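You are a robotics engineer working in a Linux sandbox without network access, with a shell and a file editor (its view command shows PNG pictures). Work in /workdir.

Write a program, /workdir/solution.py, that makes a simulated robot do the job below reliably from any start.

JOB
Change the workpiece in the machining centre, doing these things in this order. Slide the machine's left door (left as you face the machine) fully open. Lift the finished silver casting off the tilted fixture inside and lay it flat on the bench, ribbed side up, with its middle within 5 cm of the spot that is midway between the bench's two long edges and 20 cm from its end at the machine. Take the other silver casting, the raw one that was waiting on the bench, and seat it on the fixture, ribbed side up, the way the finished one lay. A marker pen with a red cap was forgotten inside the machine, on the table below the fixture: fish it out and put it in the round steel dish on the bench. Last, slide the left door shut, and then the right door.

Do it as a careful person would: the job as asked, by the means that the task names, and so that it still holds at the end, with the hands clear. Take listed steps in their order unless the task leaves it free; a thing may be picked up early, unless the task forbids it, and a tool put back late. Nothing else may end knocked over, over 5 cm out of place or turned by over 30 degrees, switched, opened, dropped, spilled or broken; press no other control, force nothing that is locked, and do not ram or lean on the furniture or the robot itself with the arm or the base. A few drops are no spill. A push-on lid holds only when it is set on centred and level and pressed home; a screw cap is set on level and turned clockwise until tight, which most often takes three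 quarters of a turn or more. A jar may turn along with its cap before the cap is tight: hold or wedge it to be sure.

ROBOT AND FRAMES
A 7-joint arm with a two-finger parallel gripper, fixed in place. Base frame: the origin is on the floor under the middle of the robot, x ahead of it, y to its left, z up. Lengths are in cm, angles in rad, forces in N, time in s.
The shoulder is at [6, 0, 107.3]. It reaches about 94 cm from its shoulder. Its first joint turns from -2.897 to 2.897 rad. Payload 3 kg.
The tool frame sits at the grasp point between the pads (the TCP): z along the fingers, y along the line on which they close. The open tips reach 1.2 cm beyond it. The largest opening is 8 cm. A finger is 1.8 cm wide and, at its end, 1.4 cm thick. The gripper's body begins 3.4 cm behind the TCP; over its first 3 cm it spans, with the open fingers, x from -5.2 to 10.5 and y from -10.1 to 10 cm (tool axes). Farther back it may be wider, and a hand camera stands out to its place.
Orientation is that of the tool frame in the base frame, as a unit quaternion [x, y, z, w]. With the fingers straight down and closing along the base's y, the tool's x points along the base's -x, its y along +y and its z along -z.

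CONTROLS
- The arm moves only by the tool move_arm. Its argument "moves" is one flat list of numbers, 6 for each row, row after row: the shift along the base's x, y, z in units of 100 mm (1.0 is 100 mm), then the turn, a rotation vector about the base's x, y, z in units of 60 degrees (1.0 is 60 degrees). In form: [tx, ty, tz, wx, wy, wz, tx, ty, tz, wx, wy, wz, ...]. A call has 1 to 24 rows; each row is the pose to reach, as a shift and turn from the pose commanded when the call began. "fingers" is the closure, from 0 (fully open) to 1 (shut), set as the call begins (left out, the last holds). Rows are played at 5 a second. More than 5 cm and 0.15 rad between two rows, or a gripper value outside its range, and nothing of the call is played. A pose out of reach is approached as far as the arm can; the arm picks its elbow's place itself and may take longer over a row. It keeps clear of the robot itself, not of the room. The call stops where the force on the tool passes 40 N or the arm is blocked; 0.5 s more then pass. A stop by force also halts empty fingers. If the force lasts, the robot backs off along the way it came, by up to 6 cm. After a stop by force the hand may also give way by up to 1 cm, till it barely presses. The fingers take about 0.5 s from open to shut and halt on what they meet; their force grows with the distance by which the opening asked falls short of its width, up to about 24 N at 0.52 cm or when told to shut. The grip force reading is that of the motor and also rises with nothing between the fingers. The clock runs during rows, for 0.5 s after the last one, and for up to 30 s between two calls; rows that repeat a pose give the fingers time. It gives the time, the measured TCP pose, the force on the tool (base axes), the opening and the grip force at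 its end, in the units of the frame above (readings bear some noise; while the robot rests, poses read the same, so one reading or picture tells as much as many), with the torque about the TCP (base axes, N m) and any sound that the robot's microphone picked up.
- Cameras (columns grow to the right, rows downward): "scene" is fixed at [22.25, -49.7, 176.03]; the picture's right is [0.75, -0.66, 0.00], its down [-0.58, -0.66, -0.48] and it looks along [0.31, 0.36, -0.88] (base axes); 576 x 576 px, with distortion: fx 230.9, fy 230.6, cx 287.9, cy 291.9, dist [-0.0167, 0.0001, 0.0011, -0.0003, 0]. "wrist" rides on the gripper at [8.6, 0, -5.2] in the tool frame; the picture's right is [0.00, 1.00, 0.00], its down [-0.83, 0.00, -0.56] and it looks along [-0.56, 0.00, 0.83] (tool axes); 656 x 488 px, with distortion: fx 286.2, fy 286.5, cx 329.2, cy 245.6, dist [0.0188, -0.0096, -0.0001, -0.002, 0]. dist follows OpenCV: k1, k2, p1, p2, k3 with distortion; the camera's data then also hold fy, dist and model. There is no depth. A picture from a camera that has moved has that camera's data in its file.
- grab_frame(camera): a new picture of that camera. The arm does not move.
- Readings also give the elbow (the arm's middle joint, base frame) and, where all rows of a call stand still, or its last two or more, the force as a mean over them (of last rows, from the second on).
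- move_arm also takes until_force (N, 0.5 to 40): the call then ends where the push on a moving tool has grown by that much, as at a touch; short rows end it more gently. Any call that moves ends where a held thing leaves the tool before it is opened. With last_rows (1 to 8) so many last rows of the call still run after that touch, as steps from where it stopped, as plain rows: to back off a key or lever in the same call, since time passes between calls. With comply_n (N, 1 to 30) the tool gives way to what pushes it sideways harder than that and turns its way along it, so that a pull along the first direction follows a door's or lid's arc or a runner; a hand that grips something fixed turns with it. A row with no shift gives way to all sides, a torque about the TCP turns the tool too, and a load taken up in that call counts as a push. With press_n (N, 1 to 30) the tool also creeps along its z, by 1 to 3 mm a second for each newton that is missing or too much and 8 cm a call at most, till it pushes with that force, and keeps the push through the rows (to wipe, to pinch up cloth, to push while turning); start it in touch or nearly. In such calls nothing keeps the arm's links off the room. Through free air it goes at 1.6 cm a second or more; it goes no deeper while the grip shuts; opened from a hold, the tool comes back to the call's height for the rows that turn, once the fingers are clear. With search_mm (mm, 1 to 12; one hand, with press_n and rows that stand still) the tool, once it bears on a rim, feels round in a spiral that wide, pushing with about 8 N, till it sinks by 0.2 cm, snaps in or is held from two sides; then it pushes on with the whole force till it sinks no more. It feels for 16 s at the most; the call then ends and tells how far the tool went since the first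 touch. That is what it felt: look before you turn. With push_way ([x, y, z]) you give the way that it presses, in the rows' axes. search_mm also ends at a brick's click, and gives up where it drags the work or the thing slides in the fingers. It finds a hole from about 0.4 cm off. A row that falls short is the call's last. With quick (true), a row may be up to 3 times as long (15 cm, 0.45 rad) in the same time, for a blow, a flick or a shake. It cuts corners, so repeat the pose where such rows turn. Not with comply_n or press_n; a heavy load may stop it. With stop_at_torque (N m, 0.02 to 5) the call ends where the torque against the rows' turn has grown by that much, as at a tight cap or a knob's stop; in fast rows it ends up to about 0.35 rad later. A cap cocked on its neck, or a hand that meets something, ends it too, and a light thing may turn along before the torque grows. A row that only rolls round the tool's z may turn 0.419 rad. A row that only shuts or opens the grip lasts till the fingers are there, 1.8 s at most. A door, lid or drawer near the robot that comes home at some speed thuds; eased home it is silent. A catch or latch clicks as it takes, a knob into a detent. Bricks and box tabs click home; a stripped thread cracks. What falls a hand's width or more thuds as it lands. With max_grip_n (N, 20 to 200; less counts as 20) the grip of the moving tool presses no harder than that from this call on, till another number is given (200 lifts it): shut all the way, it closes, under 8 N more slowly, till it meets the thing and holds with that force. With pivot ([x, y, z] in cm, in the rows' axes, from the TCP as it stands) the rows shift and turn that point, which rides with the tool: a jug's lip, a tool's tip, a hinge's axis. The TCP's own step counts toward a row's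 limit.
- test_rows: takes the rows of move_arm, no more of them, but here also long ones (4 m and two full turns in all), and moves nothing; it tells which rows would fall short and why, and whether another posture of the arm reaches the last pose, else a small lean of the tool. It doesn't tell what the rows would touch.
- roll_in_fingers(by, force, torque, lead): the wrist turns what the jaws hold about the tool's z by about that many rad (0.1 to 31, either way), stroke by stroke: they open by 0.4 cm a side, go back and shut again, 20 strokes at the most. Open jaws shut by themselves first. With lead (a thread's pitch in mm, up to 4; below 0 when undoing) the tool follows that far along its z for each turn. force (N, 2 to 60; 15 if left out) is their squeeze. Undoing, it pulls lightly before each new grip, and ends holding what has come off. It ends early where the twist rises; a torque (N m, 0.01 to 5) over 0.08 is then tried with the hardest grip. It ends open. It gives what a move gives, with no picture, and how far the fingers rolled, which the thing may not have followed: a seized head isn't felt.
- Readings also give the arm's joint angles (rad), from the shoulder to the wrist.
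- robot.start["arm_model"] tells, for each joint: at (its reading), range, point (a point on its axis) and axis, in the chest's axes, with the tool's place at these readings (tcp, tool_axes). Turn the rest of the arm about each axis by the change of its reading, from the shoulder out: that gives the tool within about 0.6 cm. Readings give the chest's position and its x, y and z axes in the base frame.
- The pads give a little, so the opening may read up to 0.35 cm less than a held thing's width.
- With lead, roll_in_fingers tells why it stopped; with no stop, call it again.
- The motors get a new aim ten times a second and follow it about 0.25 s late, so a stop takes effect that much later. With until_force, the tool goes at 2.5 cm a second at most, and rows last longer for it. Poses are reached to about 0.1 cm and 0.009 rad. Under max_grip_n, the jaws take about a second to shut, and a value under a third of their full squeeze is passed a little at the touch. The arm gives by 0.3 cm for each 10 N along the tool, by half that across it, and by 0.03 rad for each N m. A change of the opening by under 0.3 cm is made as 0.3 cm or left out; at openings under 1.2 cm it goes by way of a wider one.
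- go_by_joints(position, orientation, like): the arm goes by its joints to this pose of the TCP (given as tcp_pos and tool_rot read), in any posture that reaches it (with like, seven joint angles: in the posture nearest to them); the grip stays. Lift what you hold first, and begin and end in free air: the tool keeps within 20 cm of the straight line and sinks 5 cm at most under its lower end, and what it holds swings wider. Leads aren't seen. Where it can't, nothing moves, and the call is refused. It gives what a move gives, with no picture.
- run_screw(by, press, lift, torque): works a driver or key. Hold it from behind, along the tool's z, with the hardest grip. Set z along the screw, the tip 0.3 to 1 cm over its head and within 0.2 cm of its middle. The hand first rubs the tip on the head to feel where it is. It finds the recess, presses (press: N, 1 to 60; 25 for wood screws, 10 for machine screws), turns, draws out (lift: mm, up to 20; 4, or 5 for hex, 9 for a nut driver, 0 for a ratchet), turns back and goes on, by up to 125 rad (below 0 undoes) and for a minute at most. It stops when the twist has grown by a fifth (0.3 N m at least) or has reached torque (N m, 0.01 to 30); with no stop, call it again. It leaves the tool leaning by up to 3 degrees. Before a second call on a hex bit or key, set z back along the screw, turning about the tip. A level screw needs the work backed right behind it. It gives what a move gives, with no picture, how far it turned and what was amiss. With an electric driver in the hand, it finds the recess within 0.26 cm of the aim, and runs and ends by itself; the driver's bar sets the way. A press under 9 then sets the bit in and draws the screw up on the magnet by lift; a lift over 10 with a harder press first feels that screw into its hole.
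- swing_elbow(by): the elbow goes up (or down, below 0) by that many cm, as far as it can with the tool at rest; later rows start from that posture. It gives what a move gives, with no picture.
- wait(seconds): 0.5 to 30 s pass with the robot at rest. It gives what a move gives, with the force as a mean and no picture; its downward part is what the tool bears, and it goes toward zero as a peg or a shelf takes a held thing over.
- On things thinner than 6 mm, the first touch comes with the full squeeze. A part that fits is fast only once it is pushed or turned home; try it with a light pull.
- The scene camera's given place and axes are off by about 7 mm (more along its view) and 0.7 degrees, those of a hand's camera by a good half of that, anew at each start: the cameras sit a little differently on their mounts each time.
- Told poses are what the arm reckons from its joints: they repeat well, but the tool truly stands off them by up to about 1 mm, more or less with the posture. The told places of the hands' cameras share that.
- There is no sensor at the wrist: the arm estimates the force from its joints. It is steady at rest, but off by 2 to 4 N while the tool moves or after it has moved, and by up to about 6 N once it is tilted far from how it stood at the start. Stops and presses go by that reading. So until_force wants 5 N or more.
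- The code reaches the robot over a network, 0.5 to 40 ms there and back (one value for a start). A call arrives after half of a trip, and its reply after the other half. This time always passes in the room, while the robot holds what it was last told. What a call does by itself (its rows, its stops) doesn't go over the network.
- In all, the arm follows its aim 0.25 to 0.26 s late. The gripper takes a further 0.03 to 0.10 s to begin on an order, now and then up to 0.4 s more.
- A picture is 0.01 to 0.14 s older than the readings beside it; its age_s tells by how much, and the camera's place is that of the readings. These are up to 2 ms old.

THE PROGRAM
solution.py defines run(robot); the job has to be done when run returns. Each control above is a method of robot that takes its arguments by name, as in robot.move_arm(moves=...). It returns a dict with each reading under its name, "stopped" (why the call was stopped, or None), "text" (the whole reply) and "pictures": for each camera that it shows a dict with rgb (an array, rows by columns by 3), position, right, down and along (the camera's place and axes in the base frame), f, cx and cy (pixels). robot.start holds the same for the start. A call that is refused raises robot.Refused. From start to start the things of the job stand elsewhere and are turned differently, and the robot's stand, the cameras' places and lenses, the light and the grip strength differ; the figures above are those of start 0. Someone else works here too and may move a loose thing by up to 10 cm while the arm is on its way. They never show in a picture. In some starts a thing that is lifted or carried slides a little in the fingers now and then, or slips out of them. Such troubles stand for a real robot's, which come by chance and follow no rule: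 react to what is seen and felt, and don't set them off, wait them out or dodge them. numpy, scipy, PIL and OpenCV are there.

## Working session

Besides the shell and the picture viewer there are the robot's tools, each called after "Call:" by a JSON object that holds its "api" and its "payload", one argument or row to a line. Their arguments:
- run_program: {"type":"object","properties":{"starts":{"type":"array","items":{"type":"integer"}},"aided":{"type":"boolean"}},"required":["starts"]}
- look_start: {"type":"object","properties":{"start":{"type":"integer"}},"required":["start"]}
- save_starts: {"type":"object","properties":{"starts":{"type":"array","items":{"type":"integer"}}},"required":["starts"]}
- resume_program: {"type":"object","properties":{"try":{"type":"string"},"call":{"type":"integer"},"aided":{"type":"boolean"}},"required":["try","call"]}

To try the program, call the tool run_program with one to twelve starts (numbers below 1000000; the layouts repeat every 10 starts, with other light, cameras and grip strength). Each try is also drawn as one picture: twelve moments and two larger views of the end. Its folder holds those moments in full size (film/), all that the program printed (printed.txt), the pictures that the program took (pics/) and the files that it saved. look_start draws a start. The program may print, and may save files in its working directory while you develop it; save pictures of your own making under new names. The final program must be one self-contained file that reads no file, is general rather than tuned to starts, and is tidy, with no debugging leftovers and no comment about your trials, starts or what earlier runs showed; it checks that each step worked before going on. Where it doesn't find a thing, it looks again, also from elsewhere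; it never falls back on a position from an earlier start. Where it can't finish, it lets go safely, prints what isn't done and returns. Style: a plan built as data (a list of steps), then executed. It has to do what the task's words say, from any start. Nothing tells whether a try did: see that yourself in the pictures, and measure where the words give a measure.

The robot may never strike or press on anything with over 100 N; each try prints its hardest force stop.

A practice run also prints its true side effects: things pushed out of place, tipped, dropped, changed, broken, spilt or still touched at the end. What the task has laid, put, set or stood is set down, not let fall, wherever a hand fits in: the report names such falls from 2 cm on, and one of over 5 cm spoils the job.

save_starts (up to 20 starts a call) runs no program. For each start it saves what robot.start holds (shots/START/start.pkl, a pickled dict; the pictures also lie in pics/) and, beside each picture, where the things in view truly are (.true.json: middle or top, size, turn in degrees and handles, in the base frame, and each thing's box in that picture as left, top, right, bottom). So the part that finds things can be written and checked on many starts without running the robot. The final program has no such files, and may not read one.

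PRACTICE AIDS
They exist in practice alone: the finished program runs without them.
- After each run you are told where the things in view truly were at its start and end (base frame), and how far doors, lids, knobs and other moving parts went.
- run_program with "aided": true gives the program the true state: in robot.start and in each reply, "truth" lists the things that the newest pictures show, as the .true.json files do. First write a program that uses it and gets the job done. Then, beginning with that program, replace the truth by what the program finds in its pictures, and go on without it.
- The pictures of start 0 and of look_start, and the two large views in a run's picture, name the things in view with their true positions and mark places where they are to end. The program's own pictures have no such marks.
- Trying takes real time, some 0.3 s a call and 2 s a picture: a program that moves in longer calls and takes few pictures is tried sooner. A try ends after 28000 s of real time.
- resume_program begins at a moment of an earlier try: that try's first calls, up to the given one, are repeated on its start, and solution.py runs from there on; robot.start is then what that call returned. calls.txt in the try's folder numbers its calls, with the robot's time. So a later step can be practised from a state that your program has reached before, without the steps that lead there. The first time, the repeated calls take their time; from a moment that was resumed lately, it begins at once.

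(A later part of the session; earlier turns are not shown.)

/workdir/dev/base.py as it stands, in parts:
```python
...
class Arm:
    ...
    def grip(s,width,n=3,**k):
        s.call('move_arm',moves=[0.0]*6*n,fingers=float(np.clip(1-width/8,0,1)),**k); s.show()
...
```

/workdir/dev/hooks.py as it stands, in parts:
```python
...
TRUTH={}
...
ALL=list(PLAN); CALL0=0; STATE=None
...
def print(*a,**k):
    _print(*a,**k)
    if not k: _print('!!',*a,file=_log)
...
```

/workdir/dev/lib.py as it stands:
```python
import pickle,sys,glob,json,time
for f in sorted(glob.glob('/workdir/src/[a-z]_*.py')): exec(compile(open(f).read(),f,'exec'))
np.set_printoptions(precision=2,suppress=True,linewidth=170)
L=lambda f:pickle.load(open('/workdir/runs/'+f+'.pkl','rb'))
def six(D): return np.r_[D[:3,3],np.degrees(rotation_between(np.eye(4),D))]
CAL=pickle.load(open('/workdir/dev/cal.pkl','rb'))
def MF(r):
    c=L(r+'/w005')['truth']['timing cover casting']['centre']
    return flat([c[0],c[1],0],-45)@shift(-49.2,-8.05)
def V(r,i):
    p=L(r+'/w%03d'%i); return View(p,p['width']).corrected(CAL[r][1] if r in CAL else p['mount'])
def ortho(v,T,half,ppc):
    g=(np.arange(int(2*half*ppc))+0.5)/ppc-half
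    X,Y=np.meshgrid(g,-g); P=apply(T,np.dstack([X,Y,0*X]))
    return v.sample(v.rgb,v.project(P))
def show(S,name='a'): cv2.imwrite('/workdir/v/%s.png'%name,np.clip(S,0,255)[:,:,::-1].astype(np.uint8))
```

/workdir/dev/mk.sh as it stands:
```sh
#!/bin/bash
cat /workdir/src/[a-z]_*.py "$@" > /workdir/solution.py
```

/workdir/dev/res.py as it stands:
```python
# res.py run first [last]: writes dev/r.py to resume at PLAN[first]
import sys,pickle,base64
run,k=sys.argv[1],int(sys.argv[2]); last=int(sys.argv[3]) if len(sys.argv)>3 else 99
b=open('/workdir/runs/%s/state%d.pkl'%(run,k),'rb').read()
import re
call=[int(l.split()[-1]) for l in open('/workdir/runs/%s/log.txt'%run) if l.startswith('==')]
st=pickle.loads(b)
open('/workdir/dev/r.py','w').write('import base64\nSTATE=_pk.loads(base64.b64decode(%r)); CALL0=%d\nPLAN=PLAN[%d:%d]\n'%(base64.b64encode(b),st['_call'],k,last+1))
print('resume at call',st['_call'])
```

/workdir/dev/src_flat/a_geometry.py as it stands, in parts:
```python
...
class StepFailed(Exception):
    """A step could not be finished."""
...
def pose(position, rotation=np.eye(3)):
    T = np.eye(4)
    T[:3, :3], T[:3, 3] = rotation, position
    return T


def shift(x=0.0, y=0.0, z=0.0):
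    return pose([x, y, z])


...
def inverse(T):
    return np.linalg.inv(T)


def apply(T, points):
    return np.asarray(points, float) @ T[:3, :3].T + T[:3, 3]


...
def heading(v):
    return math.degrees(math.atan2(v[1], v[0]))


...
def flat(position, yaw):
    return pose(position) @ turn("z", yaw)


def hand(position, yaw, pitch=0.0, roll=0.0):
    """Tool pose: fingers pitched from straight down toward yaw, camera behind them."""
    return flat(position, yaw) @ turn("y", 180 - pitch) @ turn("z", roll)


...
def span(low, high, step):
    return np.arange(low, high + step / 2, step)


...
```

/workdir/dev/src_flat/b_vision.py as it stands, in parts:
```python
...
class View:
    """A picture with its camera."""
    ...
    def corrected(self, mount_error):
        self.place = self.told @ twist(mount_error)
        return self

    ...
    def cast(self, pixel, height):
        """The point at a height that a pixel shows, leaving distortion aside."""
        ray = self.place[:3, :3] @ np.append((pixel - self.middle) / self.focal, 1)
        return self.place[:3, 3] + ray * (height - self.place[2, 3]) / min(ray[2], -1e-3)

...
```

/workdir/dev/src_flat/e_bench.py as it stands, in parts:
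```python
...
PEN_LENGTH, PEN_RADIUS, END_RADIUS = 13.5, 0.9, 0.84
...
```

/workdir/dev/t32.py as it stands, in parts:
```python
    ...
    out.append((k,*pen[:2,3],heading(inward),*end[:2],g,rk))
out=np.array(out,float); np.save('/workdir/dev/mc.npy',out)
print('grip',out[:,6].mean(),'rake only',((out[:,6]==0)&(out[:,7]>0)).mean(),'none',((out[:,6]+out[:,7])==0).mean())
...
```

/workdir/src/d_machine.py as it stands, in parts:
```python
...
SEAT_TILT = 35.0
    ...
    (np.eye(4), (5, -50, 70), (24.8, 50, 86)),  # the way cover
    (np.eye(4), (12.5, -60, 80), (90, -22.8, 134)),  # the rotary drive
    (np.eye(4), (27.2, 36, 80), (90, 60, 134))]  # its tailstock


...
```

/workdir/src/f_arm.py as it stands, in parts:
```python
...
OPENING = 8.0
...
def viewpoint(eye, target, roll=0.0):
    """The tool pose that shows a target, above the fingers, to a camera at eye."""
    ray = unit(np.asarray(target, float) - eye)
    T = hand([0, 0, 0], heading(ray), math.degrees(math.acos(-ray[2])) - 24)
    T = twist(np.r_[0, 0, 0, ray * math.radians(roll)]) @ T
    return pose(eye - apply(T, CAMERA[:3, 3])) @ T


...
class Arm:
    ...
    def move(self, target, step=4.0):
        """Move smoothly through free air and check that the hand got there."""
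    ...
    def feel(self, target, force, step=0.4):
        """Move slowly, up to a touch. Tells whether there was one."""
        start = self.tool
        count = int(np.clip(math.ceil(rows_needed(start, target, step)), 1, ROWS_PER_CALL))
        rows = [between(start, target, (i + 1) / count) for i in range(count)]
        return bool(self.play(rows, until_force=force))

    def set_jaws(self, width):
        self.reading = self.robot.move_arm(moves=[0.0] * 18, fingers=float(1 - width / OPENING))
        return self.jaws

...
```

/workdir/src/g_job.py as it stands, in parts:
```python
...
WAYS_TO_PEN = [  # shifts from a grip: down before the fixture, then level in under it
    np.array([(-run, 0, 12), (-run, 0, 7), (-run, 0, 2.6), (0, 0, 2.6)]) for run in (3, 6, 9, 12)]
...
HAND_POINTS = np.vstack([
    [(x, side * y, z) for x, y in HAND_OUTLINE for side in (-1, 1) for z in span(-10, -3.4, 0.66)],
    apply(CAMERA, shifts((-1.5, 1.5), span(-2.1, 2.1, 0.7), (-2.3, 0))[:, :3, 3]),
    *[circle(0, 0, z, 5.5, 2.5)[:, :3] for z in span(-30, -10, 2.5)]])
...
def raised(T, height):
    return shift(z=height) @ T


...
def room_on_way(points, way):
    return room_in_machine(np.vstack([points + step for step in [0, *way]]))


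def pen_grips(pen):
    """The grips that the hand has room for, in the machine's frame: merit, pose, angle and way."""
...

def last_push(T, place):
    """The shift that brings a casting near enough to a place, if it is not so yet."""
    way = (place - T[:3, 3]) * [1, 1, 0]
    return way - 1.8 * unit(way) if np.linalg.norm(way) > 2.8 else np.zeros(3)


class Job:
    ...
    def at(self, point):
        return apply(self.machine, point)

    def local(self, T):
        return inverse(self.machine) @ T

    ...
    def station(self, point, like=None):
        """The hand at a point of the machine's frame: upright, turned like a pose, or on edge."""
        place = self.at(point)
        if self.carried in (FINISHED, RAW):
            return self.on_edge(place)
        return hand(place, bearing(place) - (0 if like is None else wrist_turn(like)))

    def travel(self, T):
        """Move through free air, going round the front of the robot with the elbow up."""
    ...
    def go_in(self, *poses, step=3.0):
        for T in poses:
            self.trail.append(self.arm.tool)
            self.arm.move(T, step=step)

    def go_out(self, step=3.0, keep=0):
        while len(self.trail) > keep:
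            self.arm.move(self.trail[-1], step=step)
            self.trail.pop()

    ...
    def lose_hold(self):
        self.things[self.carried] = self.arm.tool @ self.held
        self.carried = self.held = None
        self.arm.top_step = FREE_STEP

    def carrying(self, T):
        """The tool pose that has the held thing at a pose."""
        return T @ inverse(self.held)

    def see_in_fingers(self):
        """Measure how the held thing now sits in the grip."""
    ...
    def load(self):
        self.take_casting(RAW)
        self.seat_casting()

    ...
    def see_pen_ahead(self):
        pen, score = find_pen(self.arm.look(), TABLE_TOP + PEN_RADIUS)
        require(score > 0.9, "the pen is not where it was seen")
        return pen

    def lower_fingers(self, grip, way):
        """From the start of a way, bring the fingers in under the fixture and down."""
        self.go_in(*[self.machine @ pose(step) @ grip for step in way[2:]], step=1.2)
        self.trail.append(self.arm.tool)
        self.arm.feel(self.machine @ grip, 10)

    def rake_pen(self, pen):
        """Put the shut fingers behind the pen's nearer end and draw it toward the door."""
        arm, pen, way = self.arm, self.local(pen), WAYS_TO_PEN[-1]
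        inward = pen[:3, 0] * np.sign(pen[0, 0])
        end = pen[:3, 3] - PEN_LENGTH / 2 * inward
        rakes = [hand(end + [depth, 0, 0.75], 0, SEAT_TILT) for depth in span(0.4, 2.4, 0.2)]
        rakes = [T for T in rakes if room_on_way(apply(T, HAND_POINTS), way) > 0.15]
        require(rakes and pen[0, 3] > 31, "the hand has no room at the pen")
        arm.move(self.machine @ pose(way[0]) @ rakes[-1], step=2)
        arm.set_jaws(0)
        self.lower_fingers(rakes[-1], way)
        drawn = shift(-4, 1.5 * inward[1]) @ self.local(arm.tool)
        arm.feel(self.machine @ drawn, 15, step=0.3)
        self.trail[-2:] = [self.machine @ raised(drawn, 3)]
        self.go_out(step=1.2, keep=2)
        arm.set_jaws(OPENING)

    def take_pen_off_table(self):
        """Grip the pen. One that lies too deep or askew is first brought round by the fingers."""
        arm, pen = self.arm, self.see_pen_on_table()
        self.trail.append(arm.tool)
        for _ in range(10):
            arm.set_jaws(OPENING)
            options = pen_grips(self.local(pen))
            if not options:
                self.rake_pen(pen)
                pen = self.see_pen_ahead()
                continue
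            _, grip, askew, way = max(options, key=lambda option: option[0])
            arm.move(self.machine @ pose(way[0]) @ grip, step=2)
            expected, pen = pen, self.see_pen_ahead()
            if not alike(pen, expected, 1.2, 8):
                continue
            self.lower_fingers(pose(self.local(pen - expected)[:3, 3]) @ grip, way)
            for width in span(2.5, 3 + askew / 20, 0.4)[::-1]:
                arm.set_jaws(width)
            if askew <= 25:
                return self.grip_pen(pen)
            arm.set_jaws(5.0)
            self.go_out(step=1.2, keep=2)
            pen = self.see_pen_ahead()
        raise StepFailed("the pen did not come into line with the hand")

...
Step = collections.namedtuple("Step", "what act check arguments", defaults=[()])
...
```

```bash
cd /workdir; cat > dev/t33.py <<'E'
import sys; sys.path.insert(0,'/workdir/dev')
from lib import *
out=np.load('/workdir/dev/mc.npy')
def fingers_clear(pen, place):
    axis = pen[:2, 3] + span(-6.75, 6.75, 0.45)[:, None] * pen[:2, 0]
    beyond = np.abs(np.abs(axis - place[:2] - [0.2, 0]) - [0, 4.7]) - [1.1, 0.7]
    return np.linalg.norm(np.maximum(beyond, 0), axis=1).min() > PEN_RADIUS + 0.1
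def catch(pen):
    middle, inward = pen[:3, 3], pen[:3, 0] * np.sign(pen[0, 0])
    pin = [(abs(b-3)+a, middle - b * inward + [0, a, 0]) for b,a in itertools.product(span(0, 7.25, 0.25), span(0, 3, 0.5))]
    pin = [p for _,p in sorted(pin,key=lambda o:o[0]) if fingers_clear(pen,p)] if inward[0]>0.5 else []
    rak = [middle + e*inward + [d,0,0] for d in span(.4,2.4,.2)[::-1] for e in (-6.75,6.75)]
    for kind,ps in (('pinch',pin),('rake',rak)):
        for p in ps:
            if room_on_way(apply(hand(p+[0,0,.75],0,35),HAND_POINTS),WAYS_TO_PEN[-1])>0.15: return kind,p
    return None,None
n=0
for o in out[out[:,6]==0]:
    k,p=catch(flat([o[1],o[2],92.9],o[3])); n+=k is None
    if k is None or o[7]==0: print(np.round(o[:6],1),int(o[7]),k,None if p is None else np.round(p[:2]-o[4:6],1))
print(n/len(out))
E
python3 dev/t33.py | awk '{printf "%s; ", $0} NR%2==0{print ""}'
```

```text
[ 6.  39.8  4.3 45.6 35.1 -0.5] 0 pinch [-0.4 -0.4]; [  9.   36.6 -14.7 -74.4  34.8  -8.2] 0 None None; 
[  1.   39.   -7.6  54.5  35.1 -13.1] 0 pinch [-0.3  1.1]; [  8.   41.2   6.4 -13.6  34.6   8. ] 0 pinch [0. 0.]; 
[  7.   41.4   5.8 -33.8  35.8   9.5] 0 None None; [  5.   38.8   1.5 -72.1  36.7   8. ] 0 None None; 
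[  0.   34.9  -9.4  81.5  33.9 -16.1] 0 None None; [  5.   36.8  -0.2 -80.   35.7   6.5] 0 None None; 
[  5.   38.9   0.7 -78.   37.5   7.3] 0 None None; [  2.   41.2   4.4 -43.9  36.3   9.1] 0 None None; 
[ 4.  40.5 10.6 49.6 36.1  5.5] 0 None None; [  2.   40.6  -1.2 -30.8  34.8   2.3] 0 pinch [0. 0.]; 
[  1.   38.  -11.2  44.5  33.2 -16. ] 0 None None; [ 4.  41.9 10.5 45.2 37.1  5.7] 0 None None; 
[  0.   32.2 -10.2  80.2  31.  -16.9] 0 rake [ 3.7 13.3]; [ 4.  40.2  7.4 32.6 34.5  3.8] 0 pinch [0.2 0.1]; 
[  9.   37.5  -6.7 -77.   36.   -0.2] 0 None None; [  5.   36.1  -3.4 -77.7  34.7   3.2] 0 None None; 
[ 4.  40.6  7.2 42.4 35.6  2.6] 0 None None; [  9.   36.7  -8.  -88.1  36.5  -1.3] 0 None None; 
[ 0.  38.   3.3 88.9 37.9 -3.5] 0 None None; [ 6.  39.6 13.5 41.2 34.5  9.1] 0 pinch [0.2 0.2]; 
[  9.   35.1 -13.9  88.3  34.9 -20.6] 0 None None; [  0.   31.4  -8.9  82.1  30.4 -15.6] 0 rake [ 4.3 13.4]; 
[  5.   38.3  -2.2 -79.8  37.1   4.5] 0 None None; [  9.   38.3 -15.  -87.7  38.   -8.2] 0 None None; 
[  0.   39.5  -5.2 -87.5  39.2   1.5] 0 None None; [  7.   40.    1.9 -35.4  34.5   5.8] 0 pinch [ 0.2 -0.1]; 
[  5.   39.8   4.9 -72.   37.8  11.3] 0 None None; [ 4.  39.4 11.9 48.3 34.9  6.9] 0 pinch [-0.2 -0.2]; 
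[ 0.  39.9 -1.4 82.4 39.  -8.1] 0 None None; [ 4.  41.5 16.  31.2 35.7 12.5] 0 None None; 
[  0.   37.2  -4.2  79.7  36.  -10.8] 0 None None; [  0.   37.5  -8.8 -89.8  37.5  -2.1] 0 None None; 
[  1.   35.6 -13.9  43.6  30.7 -18.6] 0 None None; [  9.   36.   -5.3  89.   35.9 -12.1] 0 None None; 
[  1.   38.5 -10.   39.4  33.3 -14.3] 0 pinch [1.5 2.3]; [  1.   39.3 -13.1  36.4  33.9 -17.1] 0 None None; 
[ 4.  39.2 12.7 46.8 34.6  7.7] 0 pinch [0.2 0.2]; [  0.   36.3 -10.2 -89.2  36.2  -3.5] 0 None None; 
[  2.   40.4   2.4 -44.8  35.6   7.2] 0 None None; [  0.   33.   -9.3  84.7  32.4 -16. ] 0 rake [ 2.3 13.4]; 
[ 6.  38.7 11.  54.1 34.7  5.5] 0 pinch [0. 0.]; [  5.   36.5  -3.6 -78.4  35.2   3. ] 0 None None; 
[ 1.  40.3 -3.1 40.2 35.1 -7.5] 0 pinch [-0.4 -0.3]; [  0.   34.6   0.8 -89.5  34.5   7.6] 0 None None; 
[  1.   32.8 -13.   31.5  27.  -16.5] 0 pinch [4.1 4.5]; [  0.   36.3   3.9 -81.2  35.2  10.6] 0 None None; 
[  3.   38.7   1.  -50.9  34.4   6.3] 0 pinch [ 0.3 -0.4]; [  9.   38.6 -13.9  86.8  38.2 -20.7] 0 None None; 
[  9.   37.8  -8.9 -87.5  37.5  -2.1] 0 None None; [ 8.  42.4 10.7  1.4 35.7 10.6] 0 None None; 
[ 4.  40.8 10.5 49.8 36.5  5.4] 0 None None; [  2.   41.3   5.5 -52.4  37.2  10.9] 0 None None; 
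[  1.   35.7 -13.   54.1  31.8 -18.5] 0 None None; [  1.   32.7 -16.8  39.3  27.5 -21.1] 0 None None; 
[  9.   35.3  -4.7  88.   35.1 -11.4] 0 None None; [  0.   32.3  -8.2  86.   31.9 -15. ] 0 rake [ 2.9 13.5]; 
[  0.   37.6  -0.2 -88.8  37.5   6.5] 0 None None; [  0.   35.8 -10.8 -78.7  34.5  -4.2] 0 None None; 
[  9.   38.4 -11.7  87.9  38.1 -18.5] 0 None None; [ 4.  40.1  6.8 52.5 36.   1.5] 0 None None; 
0.18333333333333332; 
```

```bash
cd /workdir; cp src/g_job.py dev/g_job_before_catch.txt; python3 - <<'E'
def sub(f,a,b):
    s=open(f).read(); assert s.count(a)==1,(f,a,s.count(a)); open(f,'w').write(s.replace(a,b))
g='src/g_job.py'
sub(g,'''def last_push(T, place):''','''def fingers_clear(pen, place):
    """Whether the open fingers, pointing straight into the machine, miss the pen at a place."""
    axis = pen[:2, 3] + span(-0.5, 0.5, 1 / 30)[:, None] * PEN_LENGTH * pen[:2, 0]
    beyond = np.abs(np.abs(axis - place[:2] - [0.2, 0]) - [0, 4.7]) - [1.1, 0.7]
    return np.linalg.norm(np.maximum(beyond, 0), axis=1).min() > PEN_RADIUS + 0.1


def pen_catch(pen):
    """The pose and the opening with which to catch a pen that the hand has no room to grip.

    The open fingers pinch a pen that points inward; the shut ones go behind one that lies across.
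    """
    middle, inward = pen[:3, 3] + [0, 0, 0.75], pen[:3, 0] * np.sign(pen[0, 0])
    pinches = [middle - back * inward + [0, aside, 0]
               for back in span(2, 7.25, 0.25) for aside in span(0, 3, 0.5)]
    catches = [(place, OPENING) for place in pinches if inward[0] > 0.5 and fingers_clear(pen, place)]
    catches += [(middle + side * PEN_LENGTH / 2 * inward + [depth, 0, 0], 0)
                for depth in span(0.4, 2.4, 0.2)[::-1] for side in (-1, 1)]
    for place, opening in catches:
        T = hand(place, 0, SEAT_TILT)
        if room_on_way(apply(T, HAND_POINTS), WAYS_TO_PEN[-1]) > 0.15:
            return T, opening
    raise StepFailed("the hand has no room at the pen")


def last_push(T, place):''')
s=open(g).read()
a=s.index('    def rake_pen(self, pen):'); b=s.index('    def take_pen_off_table(self):')
s=s[:a]+'''    def bring_pen_into_line(self, askew):
        for width in span(2.5, 3 + askew / 20, 0.4)[::-1]:
            self.arm.set_jaws(width)

    def draw_pen_out(self, pen):
        """Catch the pen, draw it toward the door and away from the rotary drive, and let go."""
        arm, way = self.arm, WAYS_TO_PEN[-1]
        catch, opening = pen_catch(pen)
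        arm.move(self.machine @ pose(way[0]) @ catch, step=2)
        arm.set_jaws(opening)
        self.lower_fingers(catch, way)
        if opening:
            self.bring_pen_into_line(askew=60)
            arm.set_jaws(0)
        x, y, _ = catch[:3, 3]
        aside = max(np.clip(pen[1, 3] - y, -1.5, 1.5), -9 - y)
        drawn = shift(max(29 - x, -4), aside) @ self.local(arm.tool)
        arm.feel(self.machine @ drawn, 15, step=0.3)
        arm.set_jaws(opening / 2)
        self.trail[-2:] = [self.machine @ raised(drawn, 3)]
        self.go_out(step=1.2, keep=2)
        arm.set_jaws(OPENING)

'''+s[b:]
open(g,'w').write(s)
sub(g,'''                self.rake_pen(pen)
''','''                self.draw_pen_out(self.local(pen))
''')
sub(g,'''            for width in span(2.5, 3 + askew / 20, 0.4)[::-1]:
                arm.set_jaws(width)
''','''            self.bring_pen_into_line(askew)
''')
E
awk 'length>100{print FILENAME": "FNR": "length}' src/*.py
cd dev; python3 res.py 039_start21 5 5; sed -i 's/CALL0=[0-9]*/CALL0=144/' r.py; ./mk.sh hooks.py r.py; sed -n '140,146p' ../runs/039_start21/calls.txt
```

```text
src/g_job.py: 95: 102
resume at call 119
140 302.1 s move_arm
141 305.8 s move_arm
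142 309.6 s move_arm
143 313.4 s move_arm
144 315.0 s move_arm
145 318.1 s move_arm
146 319.1 s wait
```

Call:
{"api": "resume_program", "payload": {
  "try": "039_start21",
  "call": 144,
  "aided": true
}}

```text
start 21: the program ran to its end; ended at 519 s after 111 calls; force stops 1, the hardest at 40 N; side effects: none; picture: runs/040_start21/film.png
truly, at the start (base frame, cm): left machine door middle [62.4, 6.1, 145.3], slid to 0.0 (shut 0.0, open 44.8); timing cover casting middle [78.7, -37.8, 125.5], turned -135.0 degrees; robot bench top [36.4, 105.0, 72.0], turned -135.0 degrees; raw timing cover middle [26.0, 75.9, 73.5], turned -49.0 degrees; fixture seat top [79.3, -38.6, 124.3], turned -135.0 degrees; marker pen middle [55.6, -36.8, 92.9], turned -2.0 degrees; chip dish middle [47.4, 34.7, 74.1], turned -135.0 degrees; right machine door middle [-8.3, -64.7, 145.3], slid to 44.8 (shut 0.0, open 44.8)
truly, at the end (base frame, cm): left machine door middle [94.1, 37.7, 145.3], slid to 44.8 (shut 0.0, open 44.8); timing cover casting middle [60.3, 60.6, 73.5], turned -112.0 degrees; robot bench top [36.4, 105.0, 72.0], turned -135.0 degrees; raw timing cover middle [78.8, -37.8, 125.5], turned -135.0 degrees; fixture seat top [79.3, -38.6, 124.3], turned -135.0 degrees; marker pen middle [47.4, 34.5, 76.2], turned -44.0 degrees; chip dish middle [47.4, 34.7, 74.1], turned -135.0 degrees; right machine door middle [-8.3, -64.7, 145.3], slid to 44.8 (shut 0.0, open 44.8); swarf curl middle [46.5, 32.9, 75.0], turned -51.0 degrees; swarf curl middle [48.9, 35.9, 75.0], turned -57.0 degrees; swarf curl middle [45.0, 33.2, 73.9], turned -137.0 degrees; swarf curl middle [45.9, 32.3, 73.9], turned -132.0 degrees; swarf curl middle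 [44.0, 34.2, 73.9], turned -127.0 degrees; swarf curl middle [46.9, 31.3, 73.9], turned -127.0 degrees; swarf curl middle [46.9, 35.1, 73.9], turned -127.0 degrees; swarf curl middle [47.8, 34.2, 73.9], turned -137.0 degrees
truly, parts that move: left machine door slides from 0 (shut) to 448 (open) mm: 0 at the start, 0 to 448 on the way, 448 at the end; right machine door slides from 0 (shut) to 448 (open) mm: 448 at the start, 448 to 448 on the way, 448 at the end; front fixture clamp turns from 0 (shut) to 72 (open) degrees: 72 at the start, 72 to 72 on the way, 72 at the end; front piston rod slides from 0 (shut) to 13 (open) mm: 13.3 at the start, 13.3 to 13.3 on the way, 13.3 at the end; right fixture clamp turns from 0 (shut) to 72 (open) degrees: 72 at the start, 72 to 72 on the way, 72 at the end; tilting fixture turns from 0 (shut) to 35 (open) degrees: 35 at the start, 35 to 35 on the way, 35 at the end; left fixture clamp turns from 0 (shut) to 72 (open) degrees: 72 at the start, 72 to 72 on the way, 72 at the end; right piston rod slides from 0 (shut) to 13 (open) mm: 13.3 at the start, 13.3 to 13.3 on the way, 13.3 at the end
Trouble with 'put the pen in the dish': stopped in row 5: the held thing left the tool; the commanded pose is now the measured one
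The job is done.
```

```bash
cd /workdir; cat > dev/pl.sh <<'E'
#!/bin/bash
grep -vE 'picture| wait ' /workdir/runs/$1/log.txt | sed -E 's/ q \[[^]]*\] el \[[^]]*\]//; s/ move_//; s/ +/ /g; s/truth: marker//' | cut -c1-130 | sed -n "${2:-1},${3:-60}p"
E
chmod +x dev/pl.sh; dev/pl.sh 040_start21 1 75
```

```text
== put the pen in the dish | call 144
 #1 t=316.5 [29.59, -0.37, 129.98] F [-0.1, 1.9, 2.4] w 0.0 17.6 
 #2 t=319.7 [52.68, -23.28, 118.77] F [-2.0, -1.8, 0.7] w 0.0 17.8 
 > find_pen T[ 58.9 -42. 92.9] yaw 3.0 tilt 0.0 | 1.62
 #5 t=322.4 [52.67, -23.27, 118.68] F [-0.8, -0.2, 1.1] w 8.0 0.0 
 #6 t=325.8 [45.74, -33.46, 105.74] F [-1.0, -2.1, 2.1] w 8.0 0.1 
 #7 t=326.9 [45.76, -33.45, 105.66] F [-1.6, -1.6, 0.0] w 8.0 0.0 
 lower [ 34.74 -12.09 93.65] yaw 0 pitch 35 run -12 room 0.2
 #8 t=329.9 [45.72, -33.48, 96.23] F [-2.6, -2.3, 1.4] w 8.0 0.1 
 #9 t=333.2 [54.24, -41.89, 96.3] F [-2.4, 0.6, -0.6] w 8.0 0.0 
 #10 t=334.6 [54.26, -41.87, 95.17] F [0.9, -1.8, 0.2] w 8.0 0.0 row 5: the force on the tool passed its 
 #11 t=335.9 [54.27, -41.86, 95.17] F [0.8, -2.0, 0.1] w 6.1 0.1 
 #12 t=337.1 [54.27, -41.86, 95.17] F [0.9, -2.0, 0.1] w 5.69 0.0 
 #13 t=338.2 [54.27, -41.86, 95.17] F [0.9, -2.0, 0.4] w 5.3 0.0 
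 #14 t=339.5 [54.27, -41.86, 95.17] F [1.0, -1.9, 0.2] w 4.9 0.1 
 #15 t=340.7 [54.27, -41.86, 95.17] F [0.8, -2.1, 0.2] w 4.5 0.0 
 #16 t=342.0 [54.27, -41.86, 95.17] F [0.9, -2.3, 0.1] w 4.1 0.0 
 #17 t=343.4 [54.27, -41.86, 95.17] F [0.8, -2.1, 0.2] w 3.71 0.0 
 #18 t=344.5 [54.27, -41.86, 95.17] F [0.9, -2.1, 0.1] w 3.3 0.0 
 #19 t=345.6 [54.27, -41.86, 95.17] F [0.9, -2.1, 0.0] w 2.9 0.0 
 #20 t=347.0 [54.27, -41.86, 95.17] F [1.0, -2.2, 0.1] w 2.5 0.1 
  pen [58.8, -41.8, 92.8] 2.0 41
 #21 t=348.3 [54.26, -41.85, 95.21] F [-1.7, -1.0, 1.2] w 0.0 17.2 
  pen [58.6, -40.9, 92.9] 2.0 18
 #22 t=352.2 [53.67, -36.79, 95.26] F [-2.9, -1.5, -0.6] w 0.0 17.3 
 #23 t=353.6 [53.65, -36.8, 95.21] F [-1.3, -1.9, 0.2] w 4.0 0.0 
 #24 t=355.5 [53.56, -36.91, 98.13] F [-1.3, 0.2, -0.8] w 4.0 0.0 
 #25 t=358.9 [45.7, -33.43, 105.69] F [-3.7, -2.3, 1.1] w 4.0 0.1 
 #26 t=360.2 [45.7, -33.44, 105.69] F [-3.7, -2.5, 1.3] w 8.0 0.0 
 > find_pen T[ 59.45 -40.86 92.9 ] yaw 4.0 tilt 0.0 | 1.29
 #29 t=362.5 [45.7, -33.44, 105.69] F [-3.7, -2.4, 1.0] w 8.0 0.0 
 #30 t=364.3 [46.53, -32.67, 105.69] F [-2.0, -1.5, -0.3] w 8.0 0.1 
 #31 t=365.4 [46.53, -32.67, 105.68] F [-2.0, -1.6, -0.5] w 8.0 0.2 
 lower [ 34.72 -11.07 93.65] yaw 0 pitch 35 run -12 room 0.3
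 #32 t=368.4 [46.41, -32.73, 96.21] F [-0.9, -0.1, -0.4] w 8.0 0.0 
 #33 t=371.9 [55.02, -41.13, 96.24] F [-2.1, -1.1, -1.8] w 8.0 0.0 
 #34 t=373.8 [54.95, -41.22, 93.67] F [-2.1, -1.6, -0.8] w 8.0 0.1 
 #35 t=375.2 [54.95, -41.22, 93.67] F [-2.1, -1.3, -0.9] w 6.1 0.1 
  pen [58.5, -41.9, 92.8] 1.0 36
 #36 t=376.5 [54.96, -41.22, 93.67] F [-1.8, -1.0, -0.9] w 5.69 0.1 
 #37 t=377.9 [54.95, -41.22, 93.67] F [-1.9, -1.2, -0.9] w 5.3 0.0 
 #38 t=379.0 [54.95, -41.22, 93.67] F [-1.7, -1.1, -0.9] w 4.9 0.1 
 #39 t=380.3 [54.96, -41.22, 93.67] F [-1.9, -1.0, -1.1] w 4.5 0.1 
 #40 t=381.7 [54.95, -41.22, 93.67] F [-1.9, -1.4, -1.0] w 4.1 0.0 
  pen [58.7, -41.9, 92.8] -6.0 56
 #41 t=383.0 [54.95, -41.22, 93.67] F [-1.6, -1.1, -0.9] w 3.71 0.1 
  pen [58.7, -42.2, 92.8] -10.0 55
 #42 t=384.3 [54.95, -41.22, 93.68] F [-1.4, -1.5, -0.2] w 3.31 0.0 
  pen [58.3, -43.3, 92.8] -29.0 54
 #43 t=385.9 [54.95, -41.21, 93.69] F [-2.4, -2.4, 1.8] w 2.91 0.1 
 #44 t=387.0 [54.95, -41.21, 93.69] F [-2.5, -2.5, 1.9] w 2.51 0.1 
  pen [57.8, -44.3, 92.8] -45.0 55
 #45 t=388.4 [54.95, -41.21, 93.7] F [-2.3, -2.5, 0.4] w 1.61 22.0 
  pen [56.4, -40.0, 92.8] -45.0 55
 #46 t=392.1 [53.5, -36.91, 93.68] F [-2.3, -1.7, -1.3] w 1.61 22.4 
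 #47 t=393.4 [53.52, -36.91, 93.68] F [-1.9, -0.7, -1.3] w 4.0 0.1 
 #48 t=395.4 [53.61, -36.89, 96.71] F [-3.2, -0.2, 0.9] w 4.0 0.1 
 #49 t=398.9 [46.55, -32.71, 105.67] F [-1.9, -1.3, -0.7] w 4.0 0.1 
 #50 t=400.3 [46.55, -32.71, 105.68] F [-1.5, -1.1, -0.1] w 8.0 0.1 
 > find_pen T[ 57.66 -40.82 92.9 ] yaw -46.0 tilt 0.0 | 1.16
 #53 t=402.6 [46.55, -32.71, 105.68] F [-1.4, -1.3, 0.0] w 8.0 0.0 
 #54 t=404.7 [48.47, -31.58, 105.61] F [-1.0, -1.8, 0.0] w 8.0 0.0 
 > find_pen T[ 57.47 -40.8 92.9 ] yaw -43.0 tilt 0.0 | 1.20
 lower [32.24 -8.96 93.65] yaw 0 pitch 30 run -9 room 2.0
 #57 t=408.8 [48.31, -31.6, 96.25] F [-1.4, -1.8, -0.1] w 8.0 0.0 
 #58 t=411.7 [54.64, -37.92, 96.22] F [-0.4, -0.4, -0.5] w 8.0 0.1 
 #59 t=413.7 [54.73, -37.91, 93.65] F [-1.6, -1.3, 0.4] w 8.0 0.1 
 #60 t=415.0 [54.74, -37.91, 93.73] F [-0.8, -1.8, 1.4] w 2.9 0.0 
 #61 t=416.3 [54.74, -37.91, 93.73] F [-0.9, -1.8, 1.3] w 2.5 0.1 
  pen [56.6, -39.8, 92.9] -44.0 63
 #62 t=417.7 [54.74, -37.91, 93.73] F [-0.8, -1.8, 1.1] w 1.57 21.6 
 #63 t=419.0 [54.67, -37.92, 95.85] F [-0.5, -0.2, 0.8] w 0.0 17.6 row 5: the held thing left the tool; th 
!! Trouble with 'put the pen in the dish': stopped in row 5: the held thing left the tool; the commanded pose is now the measured 
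 #65 t=421.6 [54.62, -37.93, 96.24] F [-2.4, -2.3, -0.8] w 0.0 17.7 
 #66 t=424.1 [48.29, -31.52, 96.26] F [-1.7, -2.0, -0.9] w 0.0 17.8 
```

```bash
cd /workdir; dev/pl.sh 040_start21 76 120; ls runs/040_start21/w*.pkl | head -20; cd dev; python3 - <<'E'
from lib import *
ims=[L('040_start21/w%03d'%i)['rgb'] for i in (28,56)]
show(np.hstack(ims))
E
```

```text
 #67 t=426.9 [48.51, -31.63, 105.62] F [-0.6, -1.6, -0.1] w 0.0 17.3 
 #68 t=430.4 [52.66, -23.27, 118.77] F [-0.8, -0.6, 1.2] w 0.0 17.5 
 #69 t=434.1 [41.16, -11.81, 124.35] F [1.3, -1.4, 1.1] w 0.0 16.9 
 #70 t=437.9 [29.56, -0.39, 129.99] F [0.9, -0.5, 0.9] w 0.0 17.4 
 #71 t=440.4 [45.16, 15.28, 135.01] F [-0.7, -2.8, 0.3] w 0.0 17.2 
 #72 go_by t=446.4 [45.15, 15.3, 135.01] F [-2.1, -1.4, 1.0] w 0.0 17.7 
 #73 t=449.6 [43.08, 31.05, 103.49] F [-0.8, -1.8, 3.0] w 0.0 18.0 
 > find_dish T[47.4 34.65 72. ] yaw -44.8 tilt 0.0 | 0.73
 > find_pen None | 0.00
 #76 t=454.1 [45.14, 15.22, 134.96] F [0.4, -0.8, 0.7] w 0.0 17.3 
 #77 t=456.6 [29.66, -0.39, 130.05] F [-0.4, 0.2, 1.6] w 0.0 17.6 
 #78 t=459.7 [52.63, -23.31, 118.64] F [-0.5, -1.5, 1.0] w 0.0 17.0 
 > find_pen T[ 57.06 -40.08 92.9 ] yaw -43.0 tilt 0.0 | 1.38
 #81 t=462.4 [52.62, -23.29, 118.64] F [-0.5, -1.4, 0.9] w 8.0 0.1 
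 #82 t=465.9 [49.12, -32.21, 105.64] F [-0.7, -2.1, 2.1] w 8.0 0.2 
 > find_pen T[ 57.66 -40.76 92.9 ] yaw -42.0 tilt 0.0 | 1.19
 lower [34.15 -8.94 93.65] yaw 0 pitch 35 run -9 room 0.7
 #85 t=470.1 [49.68, -32.88, 96.26] F [-3.8, -1.2, -0.6] w 8.0 0.0 
 #86 t=473.0 [56.0, -39.28, 96.25] F [-1.3, -1.0, 0.0] w 8.0 0.0 
 #87 t=474.9 [56.1, -39.23, 93.62] F [-1.2, -3.7, 0.2] w 8.0 0.1 
 #88 t=476.3 [56.1, -39.23, 93.63] F [-1.3, -3.7, 0.3] w 2.89 0.0 
 #89 t=477.4 [56.1, -39.23, 93.63] F [-1.2, -3.8, 0.3] w 2.5 0.1 
 #90 t=478.7 [56.1, -39.23, 93.62] F [-0.8, -4.0, 0.1] w 1.6 22.3 
  pen [56.4, -39.9, 95.5] -45.0 51
 #91 t=480.5 [55.99, -39.31, 96.33] F [-0.2, -2.4, -0.9] w 1.6 22.2 
  pen [50.1, -33.5, 95.4] -44.0 51
 #92 t=483.4 [49.68, -32.93, 96.21] F [-2.8, -1.3, 2.5] w 1.6 22.2 
  pen [49.5, -32.7, 104.9] -45.0 51
 #93 t=486.1 [49.09, -32.15, 105.69] F [-0.7, -2.2, 0.2] w 1.6 22.2 
  pen [52.8, -23.5, 117.4] -44.0 57
 #94 t=488.8 [52.64, -23.21, 118.61] F [0.1, -0.5, 2.2] w 1.6 22.2 
  pen [29.7, -0.5, 128.8] -1.0 61
 #95 t=492.5 [29.66, -0.42, 130.03] F [0.3, -2.3, 0.8] w 1.6 22.0 
  pen [45.2, 15.1, 133.8] 22.0 61
 #96 t=495.1 [45.11, 15.21, 135.04] F [-0.6, -2.2, 0.6] w 1.6 22.0 
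  pen [43.2, 31.0, 102.2] 40.0 62
 #97 t=498.2 [43.11, 31.07, 103.48] F [-0.2, -2.0, 1.9] w 1.6 22.1 
 > find_dish T[47.4 34.65 72. ] yaw -44.8 tilt 0.0 | 0.70
 > pen_in_fingers T[ 43.22 31.13 102.49] yaw 39.5 tilt 38.4
  pen [47.3, 34.5, 85.3] -44.0 53
 #102 t=504.6 [46.83, 35.13, 86.27] F [-3.2, -2.8, -0.7] w 1.6 21.4 
 > pen_in_fingers T[47.3 34.65 85.55] yaw -44.9 tilt 0.1
 > dish_near T[47.4 34.65 72. ] yaw -44.8 tilt 0.0 | 0.43
  pen [47.5, 34.6, 78.4] -44.0 53
 #105 t=507.9 [46.98, 35.16, 79.35] F [-3.6, -0.4, 0.2] w 1.6 21.8 
runs/040_start21/w004.pkl
runs/040_start21/w028.pkl
runs/040_start21/w052.pkl
runs/040_start21/w056.pkl
runs/040_start21/w075.pkl
runs/040_start21/w080.pkl
runs/040_start21/w084.pkl
runs/040_start21/w099.pkl
runs/040_start21/w101.pkl
runs/040_start21/w104.pkl
runs/040_start21/w111.pkl
```

View /workdir/v/a.png

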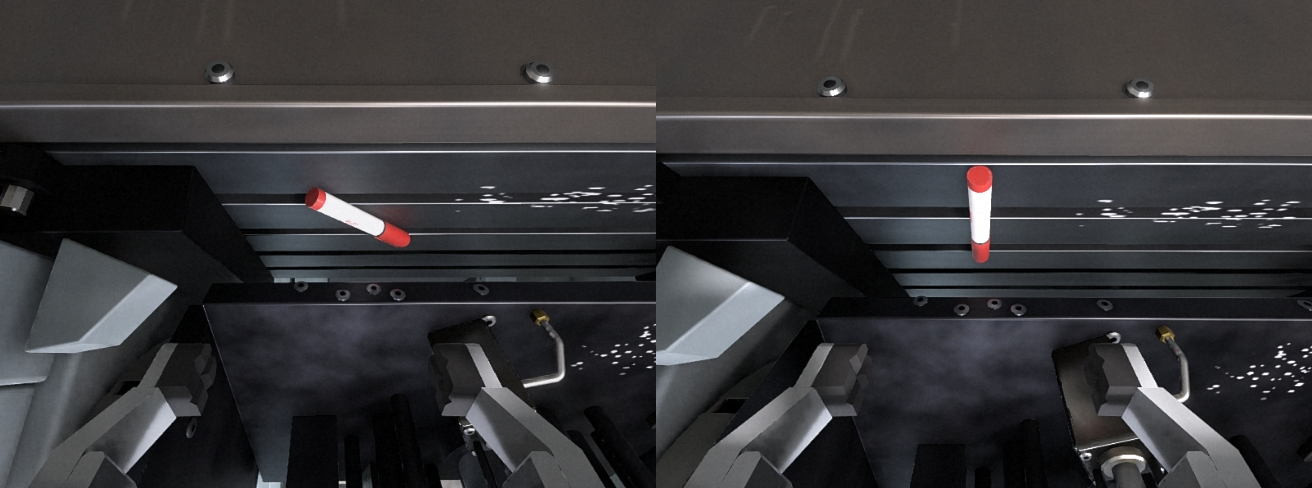

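```bash
cd /workdir/dev; python3 - <<'E'
from lib import *
for i,pts in ((28,[(222,205),(272,278),(192,166),(183,230),(85,166)]),(56,[(186,220),(252,293),(150,177),(134,211),(160,253)])):
    p=L('040_start21/w%03d'%i); v=View(p,p['width']).corrected(p['mount']); M=inverse(p['machine'])
    print('eye',apply(M,v.place[:3,3]))
    for q in pts: print(q,[apply(M,v.cast(np.array(q,float),z)) for z in (92,95,97)])
ims=[np.clip(L('040_start21/w%03d'%i)['rgb'][120:330,0:330].astype(float)**0.5*22,0,255) for i in (28,56)]
show(cv2.resize(np.hstack(ims),None,fx=2,fy=2))
E
```

```text
eye [ 12.13 -11.85 104.77]
(222, 205) [array([ 35.34, -21.46,  92.  ]), array([ 29.89, -19.21,  95.  ]), array([ 26.25, -17.7 ,  97.  ])]
(272, 278) [array([ 62.13, -21.74,  92.  ]), array([ 50.39, -19.42,  95.  ]), array([ 42.56, -17.87,  97.  ])]
(192, 166) [array([ 29.54, -21.64,  92.  ]), array([ 25.45, -19.34,  95.  ]), array([ 22.73, -17.81,  97.  ])]
(183, 230) [array([ 40.95, -27.65,  92.  ]), array([ 34.18, -23.94,  95.  ]), array([ 29.67, -21.47,  97.  ])]
(85, 166) [array([ 29.54, -29.35,  92.  ]), array([ 25.45, -25.24,  95.  ]), array([ 22.73, -22.5 ,  97.  ])]
eye [ 12.74  -8.6  105.67]
(186, 220) [array([ 35.6 , -21.84,  92.  ]), array([ 30.58, -18.93,  95.  ]), array([ 27.24, -17.  ,  97.  ])]
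(252, 293) [array([ 59.06, -21.35,  92.  ]), array([ 48.9 , -18.55,  95.  ]), array([ 42.12, -16.68,  97.  ])]
(150, 177) [array([ 29.49, -21.76,  92.  ]), array([ 25.82, -18.87,  95.  ]), array([ 23.37, -16.94,  97.  ])]
(134, 211) [array([ 34.1 , -25.74,  92.  ]), array([ 29.41, -21.98,  95.  ]), array([ 26.29, -19.47,  97.  ])]
(160, 253) [array([ 43.05, -28.18,  92.  ]), array([ 36.4 , -23.89,  95.  ]), array([ 31.96, -21.02,  97.  ])]
```

View /workdir/v/a.png

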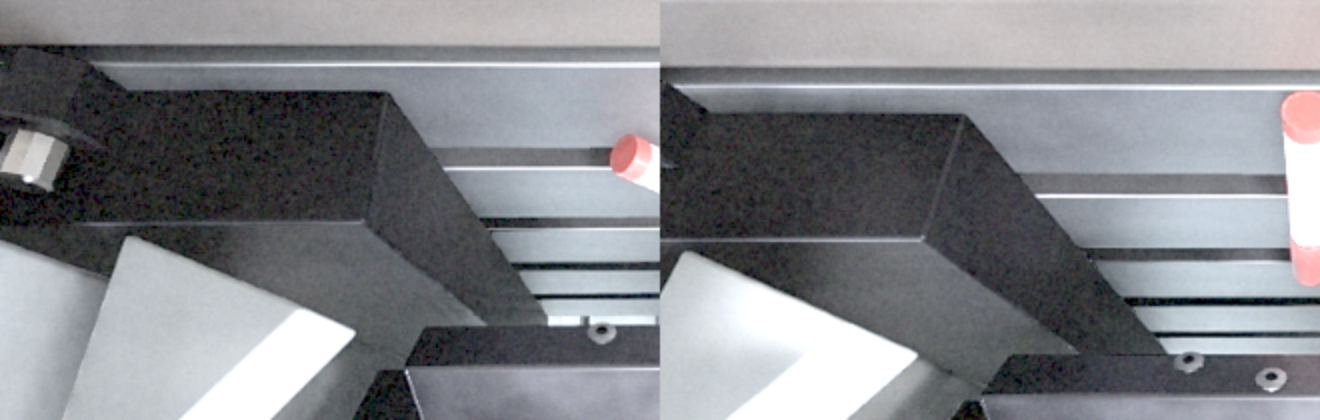

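```bash
cd /workdir; python3 - <<'E'
def sub(f,a,b):
    s=open(f).read(); assert s.count(a)==1,(f,a,s.count(a)); open(f,'w').write(s.replace(a,b))
sub('src/d_machine.py','''  # the rotary drive
''','''  # the rotary drive
    (np.eye(4), (29.4, -60, 80), (90, -21.6, 97.1)),  # its base
''')
sub('src/g_job.py','''    catches = [(place, OPENING) for place in pinches if inward[0] > 0.5 and fingers_clear(pen, place)]
''','''    catches = [(p, OPENING) for p in pinches if inward[0] > 0.5 and fingers_clear(pen, p)]
''')
E
cat > dev/t34.py <<'E'
from lib import *
P=[(30.3,-2.9,90),(32.1,-7.5,43),(32.5,1.0,-41),(29.9,0.06,-42),(33.1,11.7,43),(30.9,3.6,-69),(32.1,9,43),(32.6,1.9,-42),(33.2,10.6,-8),(29.5,-11.6,-82),(37.9,-9.1,46)]
for x,y,a in P:
    t=time.time(); o=pen_grips(flat([x,y,92.9],a))
    if o:
        m,g,askew,way=max(o,key=lambda o:o[0]); print((x,y,a),len(o),'merit %.2f'%m,g[:3,3],'yaw %.0f'%heading(g[:3,2]),'askew %.0f'%askew,way[0,0],'%.1fs'%(time.time()-t))
    else: T,op=pen_catch(flat([x,y,92.9],a)); print((x,y,a),'catch',T[:3,3],op)
out=np.load('/workdir/dev/mc.npy'); n=[0,0,0]
for o in out:
    pen=flat([o[1],o[2],92.9],o[3])
    if pen_grips(pen): n[0]+=1; continue
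    try: pen_catch(pen); n[1]+=1
    except StepFailed: n[2]+=1
print(np.array(n)/len(out))
E
cd dev; python3 t34.py
```

```text
(30.3, -2.9, 90) 21 merit -1.51 [30.3  -5.1  93.65] yaw 35 askew 55 -6.0 0.1s
(32.1, -7.5, 43) 163 merit 0.64 [30.49 -9.   93.65] yaw 25 askew 18 -3.0 0.3s
(32.5, 1.0, -41) 192 merit 0.56 [30.84  2.44 93.65] yaw -25 askew 16 -6.0 0.3s
(29.9, 0.06, -42) 331 merit 0.81 [28.27  1.53 93.65] yaw -35 askew 7 -3.0 0.3s
(33.1, 11.7, 43) 140 merit 0.52 [31.49 10.2  93.65] yaw 25 askew 18 -6.0 0.3s
(30.9, 3.6, -69) 77 merit -0.17 [30.11  5.65 93.65] yaw -35 askew 34 -6.0 0.1s
(32.1, 9, 43) 196 merit 0.61 [30.49  7.5  93.65] yaw 30 askew 13 -6.0 0.3s
(32.6, 1.9, -42) 183 merit 0.54 [30.97  3.37 93.65] yaw -25 askew 17 -6.0 0.3s
(33.2, 10.6, -8) 357 merit 0.72 [31.02 10.91 93.65] yaw -10 askew 2 -6.0 0.4s
(29.5, -11.6, -82) 47 merit -0.39 [29.19 -9.42 93.65] yaw -40 askew 42 -6.0 0.1s
(37.9, -9.1, 46) catch [ 34.77 -10.84  93.65] 8.0
[0.54 0.27 0.19]
```

```bash
cd /workdir/dev; cat > e19.py <<'E'

def trial(yaw,Y,endx,spin=0):
    def act(job):
        arm=job.arm; M=job.machine
        if not job.carried: job.take_pen_off_table()
        # put it back: hand yaw as given
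        job.travel(job.station((-12,0,130))); job.trail=[arm.tool]
        job.go_in(viewpoint(job.at((11,0,122)),job.at((32,0,93))))
        job.see_in_fingers()
        T=job.local(job.carrying(M@flat([32,Y,93.0],yaw+(180 if job.held[0,0]>0 else 0))))
        way=WAYS_TO_PEN[1]; job.go_in(M@pose(way[0])@T); job.lower_fingers(T,way); arm.set_jaws(4); job.lose_hold(); job.go_out(step=1.2,keep=3)
        arm.set_jaws(8); pen=job.local(job.see_pen_ahead()); inward=pen[:3,0]*np.sign(pen[0,0]); end=pen[:3,3]-6.75*inward
        a=hand(end-2.6*inward+[0,0,0.8],0,35); arm.set_jaws(0); d=(endx-end[0])/inward[0]+1.3
        arm.move(M@raised(a,8)); arm.move(M@a,step=1); arm.feel(M@pose(d*inward)@a,12,step=0.3); arm.move(M@a,step=1); arm.move(M@shift(-5,0,8)@a); job.go_out()
        c=apply(inverse(M),TRUTH['marker pen']['centre']); print('pen at',c,TRUTH['marker pen']['yaw']+45)
        job.take_pen_off_table()
    s=Step('trial',act,lambda j:True); ALL.append(s); return s
PLAN=[trial(0,8,34.8),trial(30,4,34.8),trial(-30,12,35.1),trial(-10,-8,35.2),trial(25,-9,34)]
TRIES=2
E
python3 res.py 039_start27 5 5;  ./mk.sh hooks.py r.py e19.py
```

```text
resume at call 121
```

Call:
{"api": "resume_program", "payload": {
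  "try": "039_start27",
  "call": 121,
  "aided": true
}}

```text
start 27: the program ran to its end; ended at 465 s after 111 calls; force stops 0; side effects: none; picture: runs/041_start27/film.png
truly, at the start (base frame, cm): left machine door middle [62.4, 6.1, 145.3], slid to 0.0 (shut 0.0, open 44.8); timing cover casting middle [78.7, -37.8, 125.5], turned -135.0 degrees; robot bench top [36.4, 105.0, 72.0], turned -135.0 degrees; raw timing cover middle [19.1, 70.1, 73.5], turned -135.0 degrees; fixture seat top [79.3, -38.6, 124.3], turned -135.0 degrees; marker pen middle [62.6, -30.5, 92.9], turned -87.0 degrees; chip dish middle [47.4, 34.7, 74.1], turned -135.0 degrees; right machine door middle [-8.3, -64.7, 145.3], slid to 44.8 (shut 0.0, open 44.8)
truly, at the end (base frame, cm): left machine door middle [94.1, 37.7, 145.3], slid to 44.8 (shut 0.0, open 44.8); timing cover casting middle [60.4, 60.5, 73.5], turned -122.0 degrees; raw timing cover middle [78.7, -37.8, 125.5], turned -135.0 degrees; fixture seat top [79.3, -38.6, 124.3], turned -135.0 degrees; marker pen middle [73.3, -32.7, 92.9], turned -45.0 degrees; chip dish middle [47.4, 34.7, 74.1], turned -135.0 degrees; right machine door middle [-8.3, -64.7, 145.3], slid to 44.8 (shut 0.0, open 44.8)
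truly, parts that move: left machine door slides from 0 (shut) to 448 (open) mm: 0 at the start, 0 to 448 on the way, 448 at the end; right machine door slides from 0 (shut) to 448 (open) mm: 448 at the start, 448 to 448 on the way, 448 at the end; front fixture clamp turns from 0 (shut) to 72 (open) degrees: 72 at the start, 72 to 72 on the way, 72 at the end; front piston rod slides from 0 (shut) to 13 (open) mm: 13.3 at the start, 13.3 to 13.3 on the way, 13.3 at the end; right fixture clamp turns from 0 (shut) to 72 (open) degrees: 72 at the start, 72 to 72 on the way, 72 at the end; tilting fixture turns from 0 (shut) to 35 (open) degrees: 35 at the start, 35 to 35 on the way, 35 at the end; left fixture clamp turns from 0 (shut) to 72 (open) degrees: 72 at the start, 72 to 72 on the way, 72 at the end; right piston rod slides from 0 (shut) to 13 (open) mm: 13.3 at the start, 13.3 to 13.3 on the way, 13.3 at the end
pen at [41.73  7.86 92.9 ] 0.0
Trouble with 'trial': the pen was not found
Trouble with 'trial': the pen was not found
Trouble with 'trial': the pen was not found
Trouble with 'trial': the pen was not found
Trouble with 'trial': the pen was not found
The job is done.
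```

```bash
cd /workdir; grep -E '^==|^!!|lower|passed its|find_pen' runs/041_start27/log.txt | sed -E 's/ q \[[^]]*\] el \[[^]]*\]//; s/ move_//; s/ +/ /g' | cut -c1-140
```

```text
== trial | call 121
 > find_pen T[ 62.86 -30.79 92.9 ] yaw -88.0 tilt 0.0 | 1.42
 > find_pen T[ 62.65 -31.22 92.9 ] yaw -88.0 tilt 0.0 | 1.32
 lower [31.54 2.9 93.65] yaw -25 pitch 35 run -6 room 2.1
 lower [30.31 8. 93.89] yaw -0 pitch 38 run -6 room 3.1
 > find_pen T[ 67.36 -26.36 92.9 ] yaw -45.0 tilt 0.0 | 1.25
!! pen at [41.73 7.86 92.9 ] 0.0
 > find_pen T[ 71.18 -30.09 92.9 ] yaw 139.0 tilt 0.0 | 0.70
 > find_pen T[ 71.15 -30.18 92.9 ] yaw 137.0 tilt 0.0 | 0.83
 > find_pen T[ 72.91 -31.65 92.9 ] yaw 138.0 tilt 0.0 | 0.72
!! Trouble with 'trial': the pen was not found
== trial | call 180
 > find_pen T[ 71.16 -29.95 92.9 ] yaw 139.0 tilt 0.0 | 0.70
 > find_pen T[ 71.24 -30.22 92.9 ] yaw 137.0 tilt 0.0 | 0.83
 > find_pen T[ 72.93 -31.64 92.9 ] yaw 138.0 tilt 0.0 | 0.71
!! Trouble with 'trial': the pen was not found
== trial | call 193
 > find_pen T[ 71.19 -29.88 92.9 ] yaw 141.0 tilt 0.0 | 0.70
 > find_pen T[ 71.19 -30.23 92.9 ] yaw 138.0 tilt 0.0 | 0.85
 > find_pen T[ 70.94 -30.22 92.9 ] yaw 134.0 tilt 0.0 | 0.76
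!! Trouble with 'trial': the pen was not found
== trial | call 206
 > find_pen T[ 71.33 -29.93 92.9 ] yaw 141.0 tilt 0.0 | 0.70
 > find_pen T[ 71.24 -30.13 92.9 ] yaw 140.0 tilt 0.0 | 0.86
 > find_pen T[ 72.98 -31.73 92.9 ] yaw 138.0 tilt 0.0 | 0.72
!! Trouble with 'trial': the pen was not found
== trial | call 219
 > find_pen T[ 71.27 -29.99 92.9 ] yaw 140.0 tilt 0.0 | 0.70
 > find_pen T[ 71.24 -30.09 92.9 ] yaw 140.0 tilt 0.0 | 0.82
 > find_pen T[ 72.83 -31.88 92.9 ] yaw 136.0 tilt 0.0 | 0.71
!! Trouble with 'trial': the pen was not found
!! The job is done.
```

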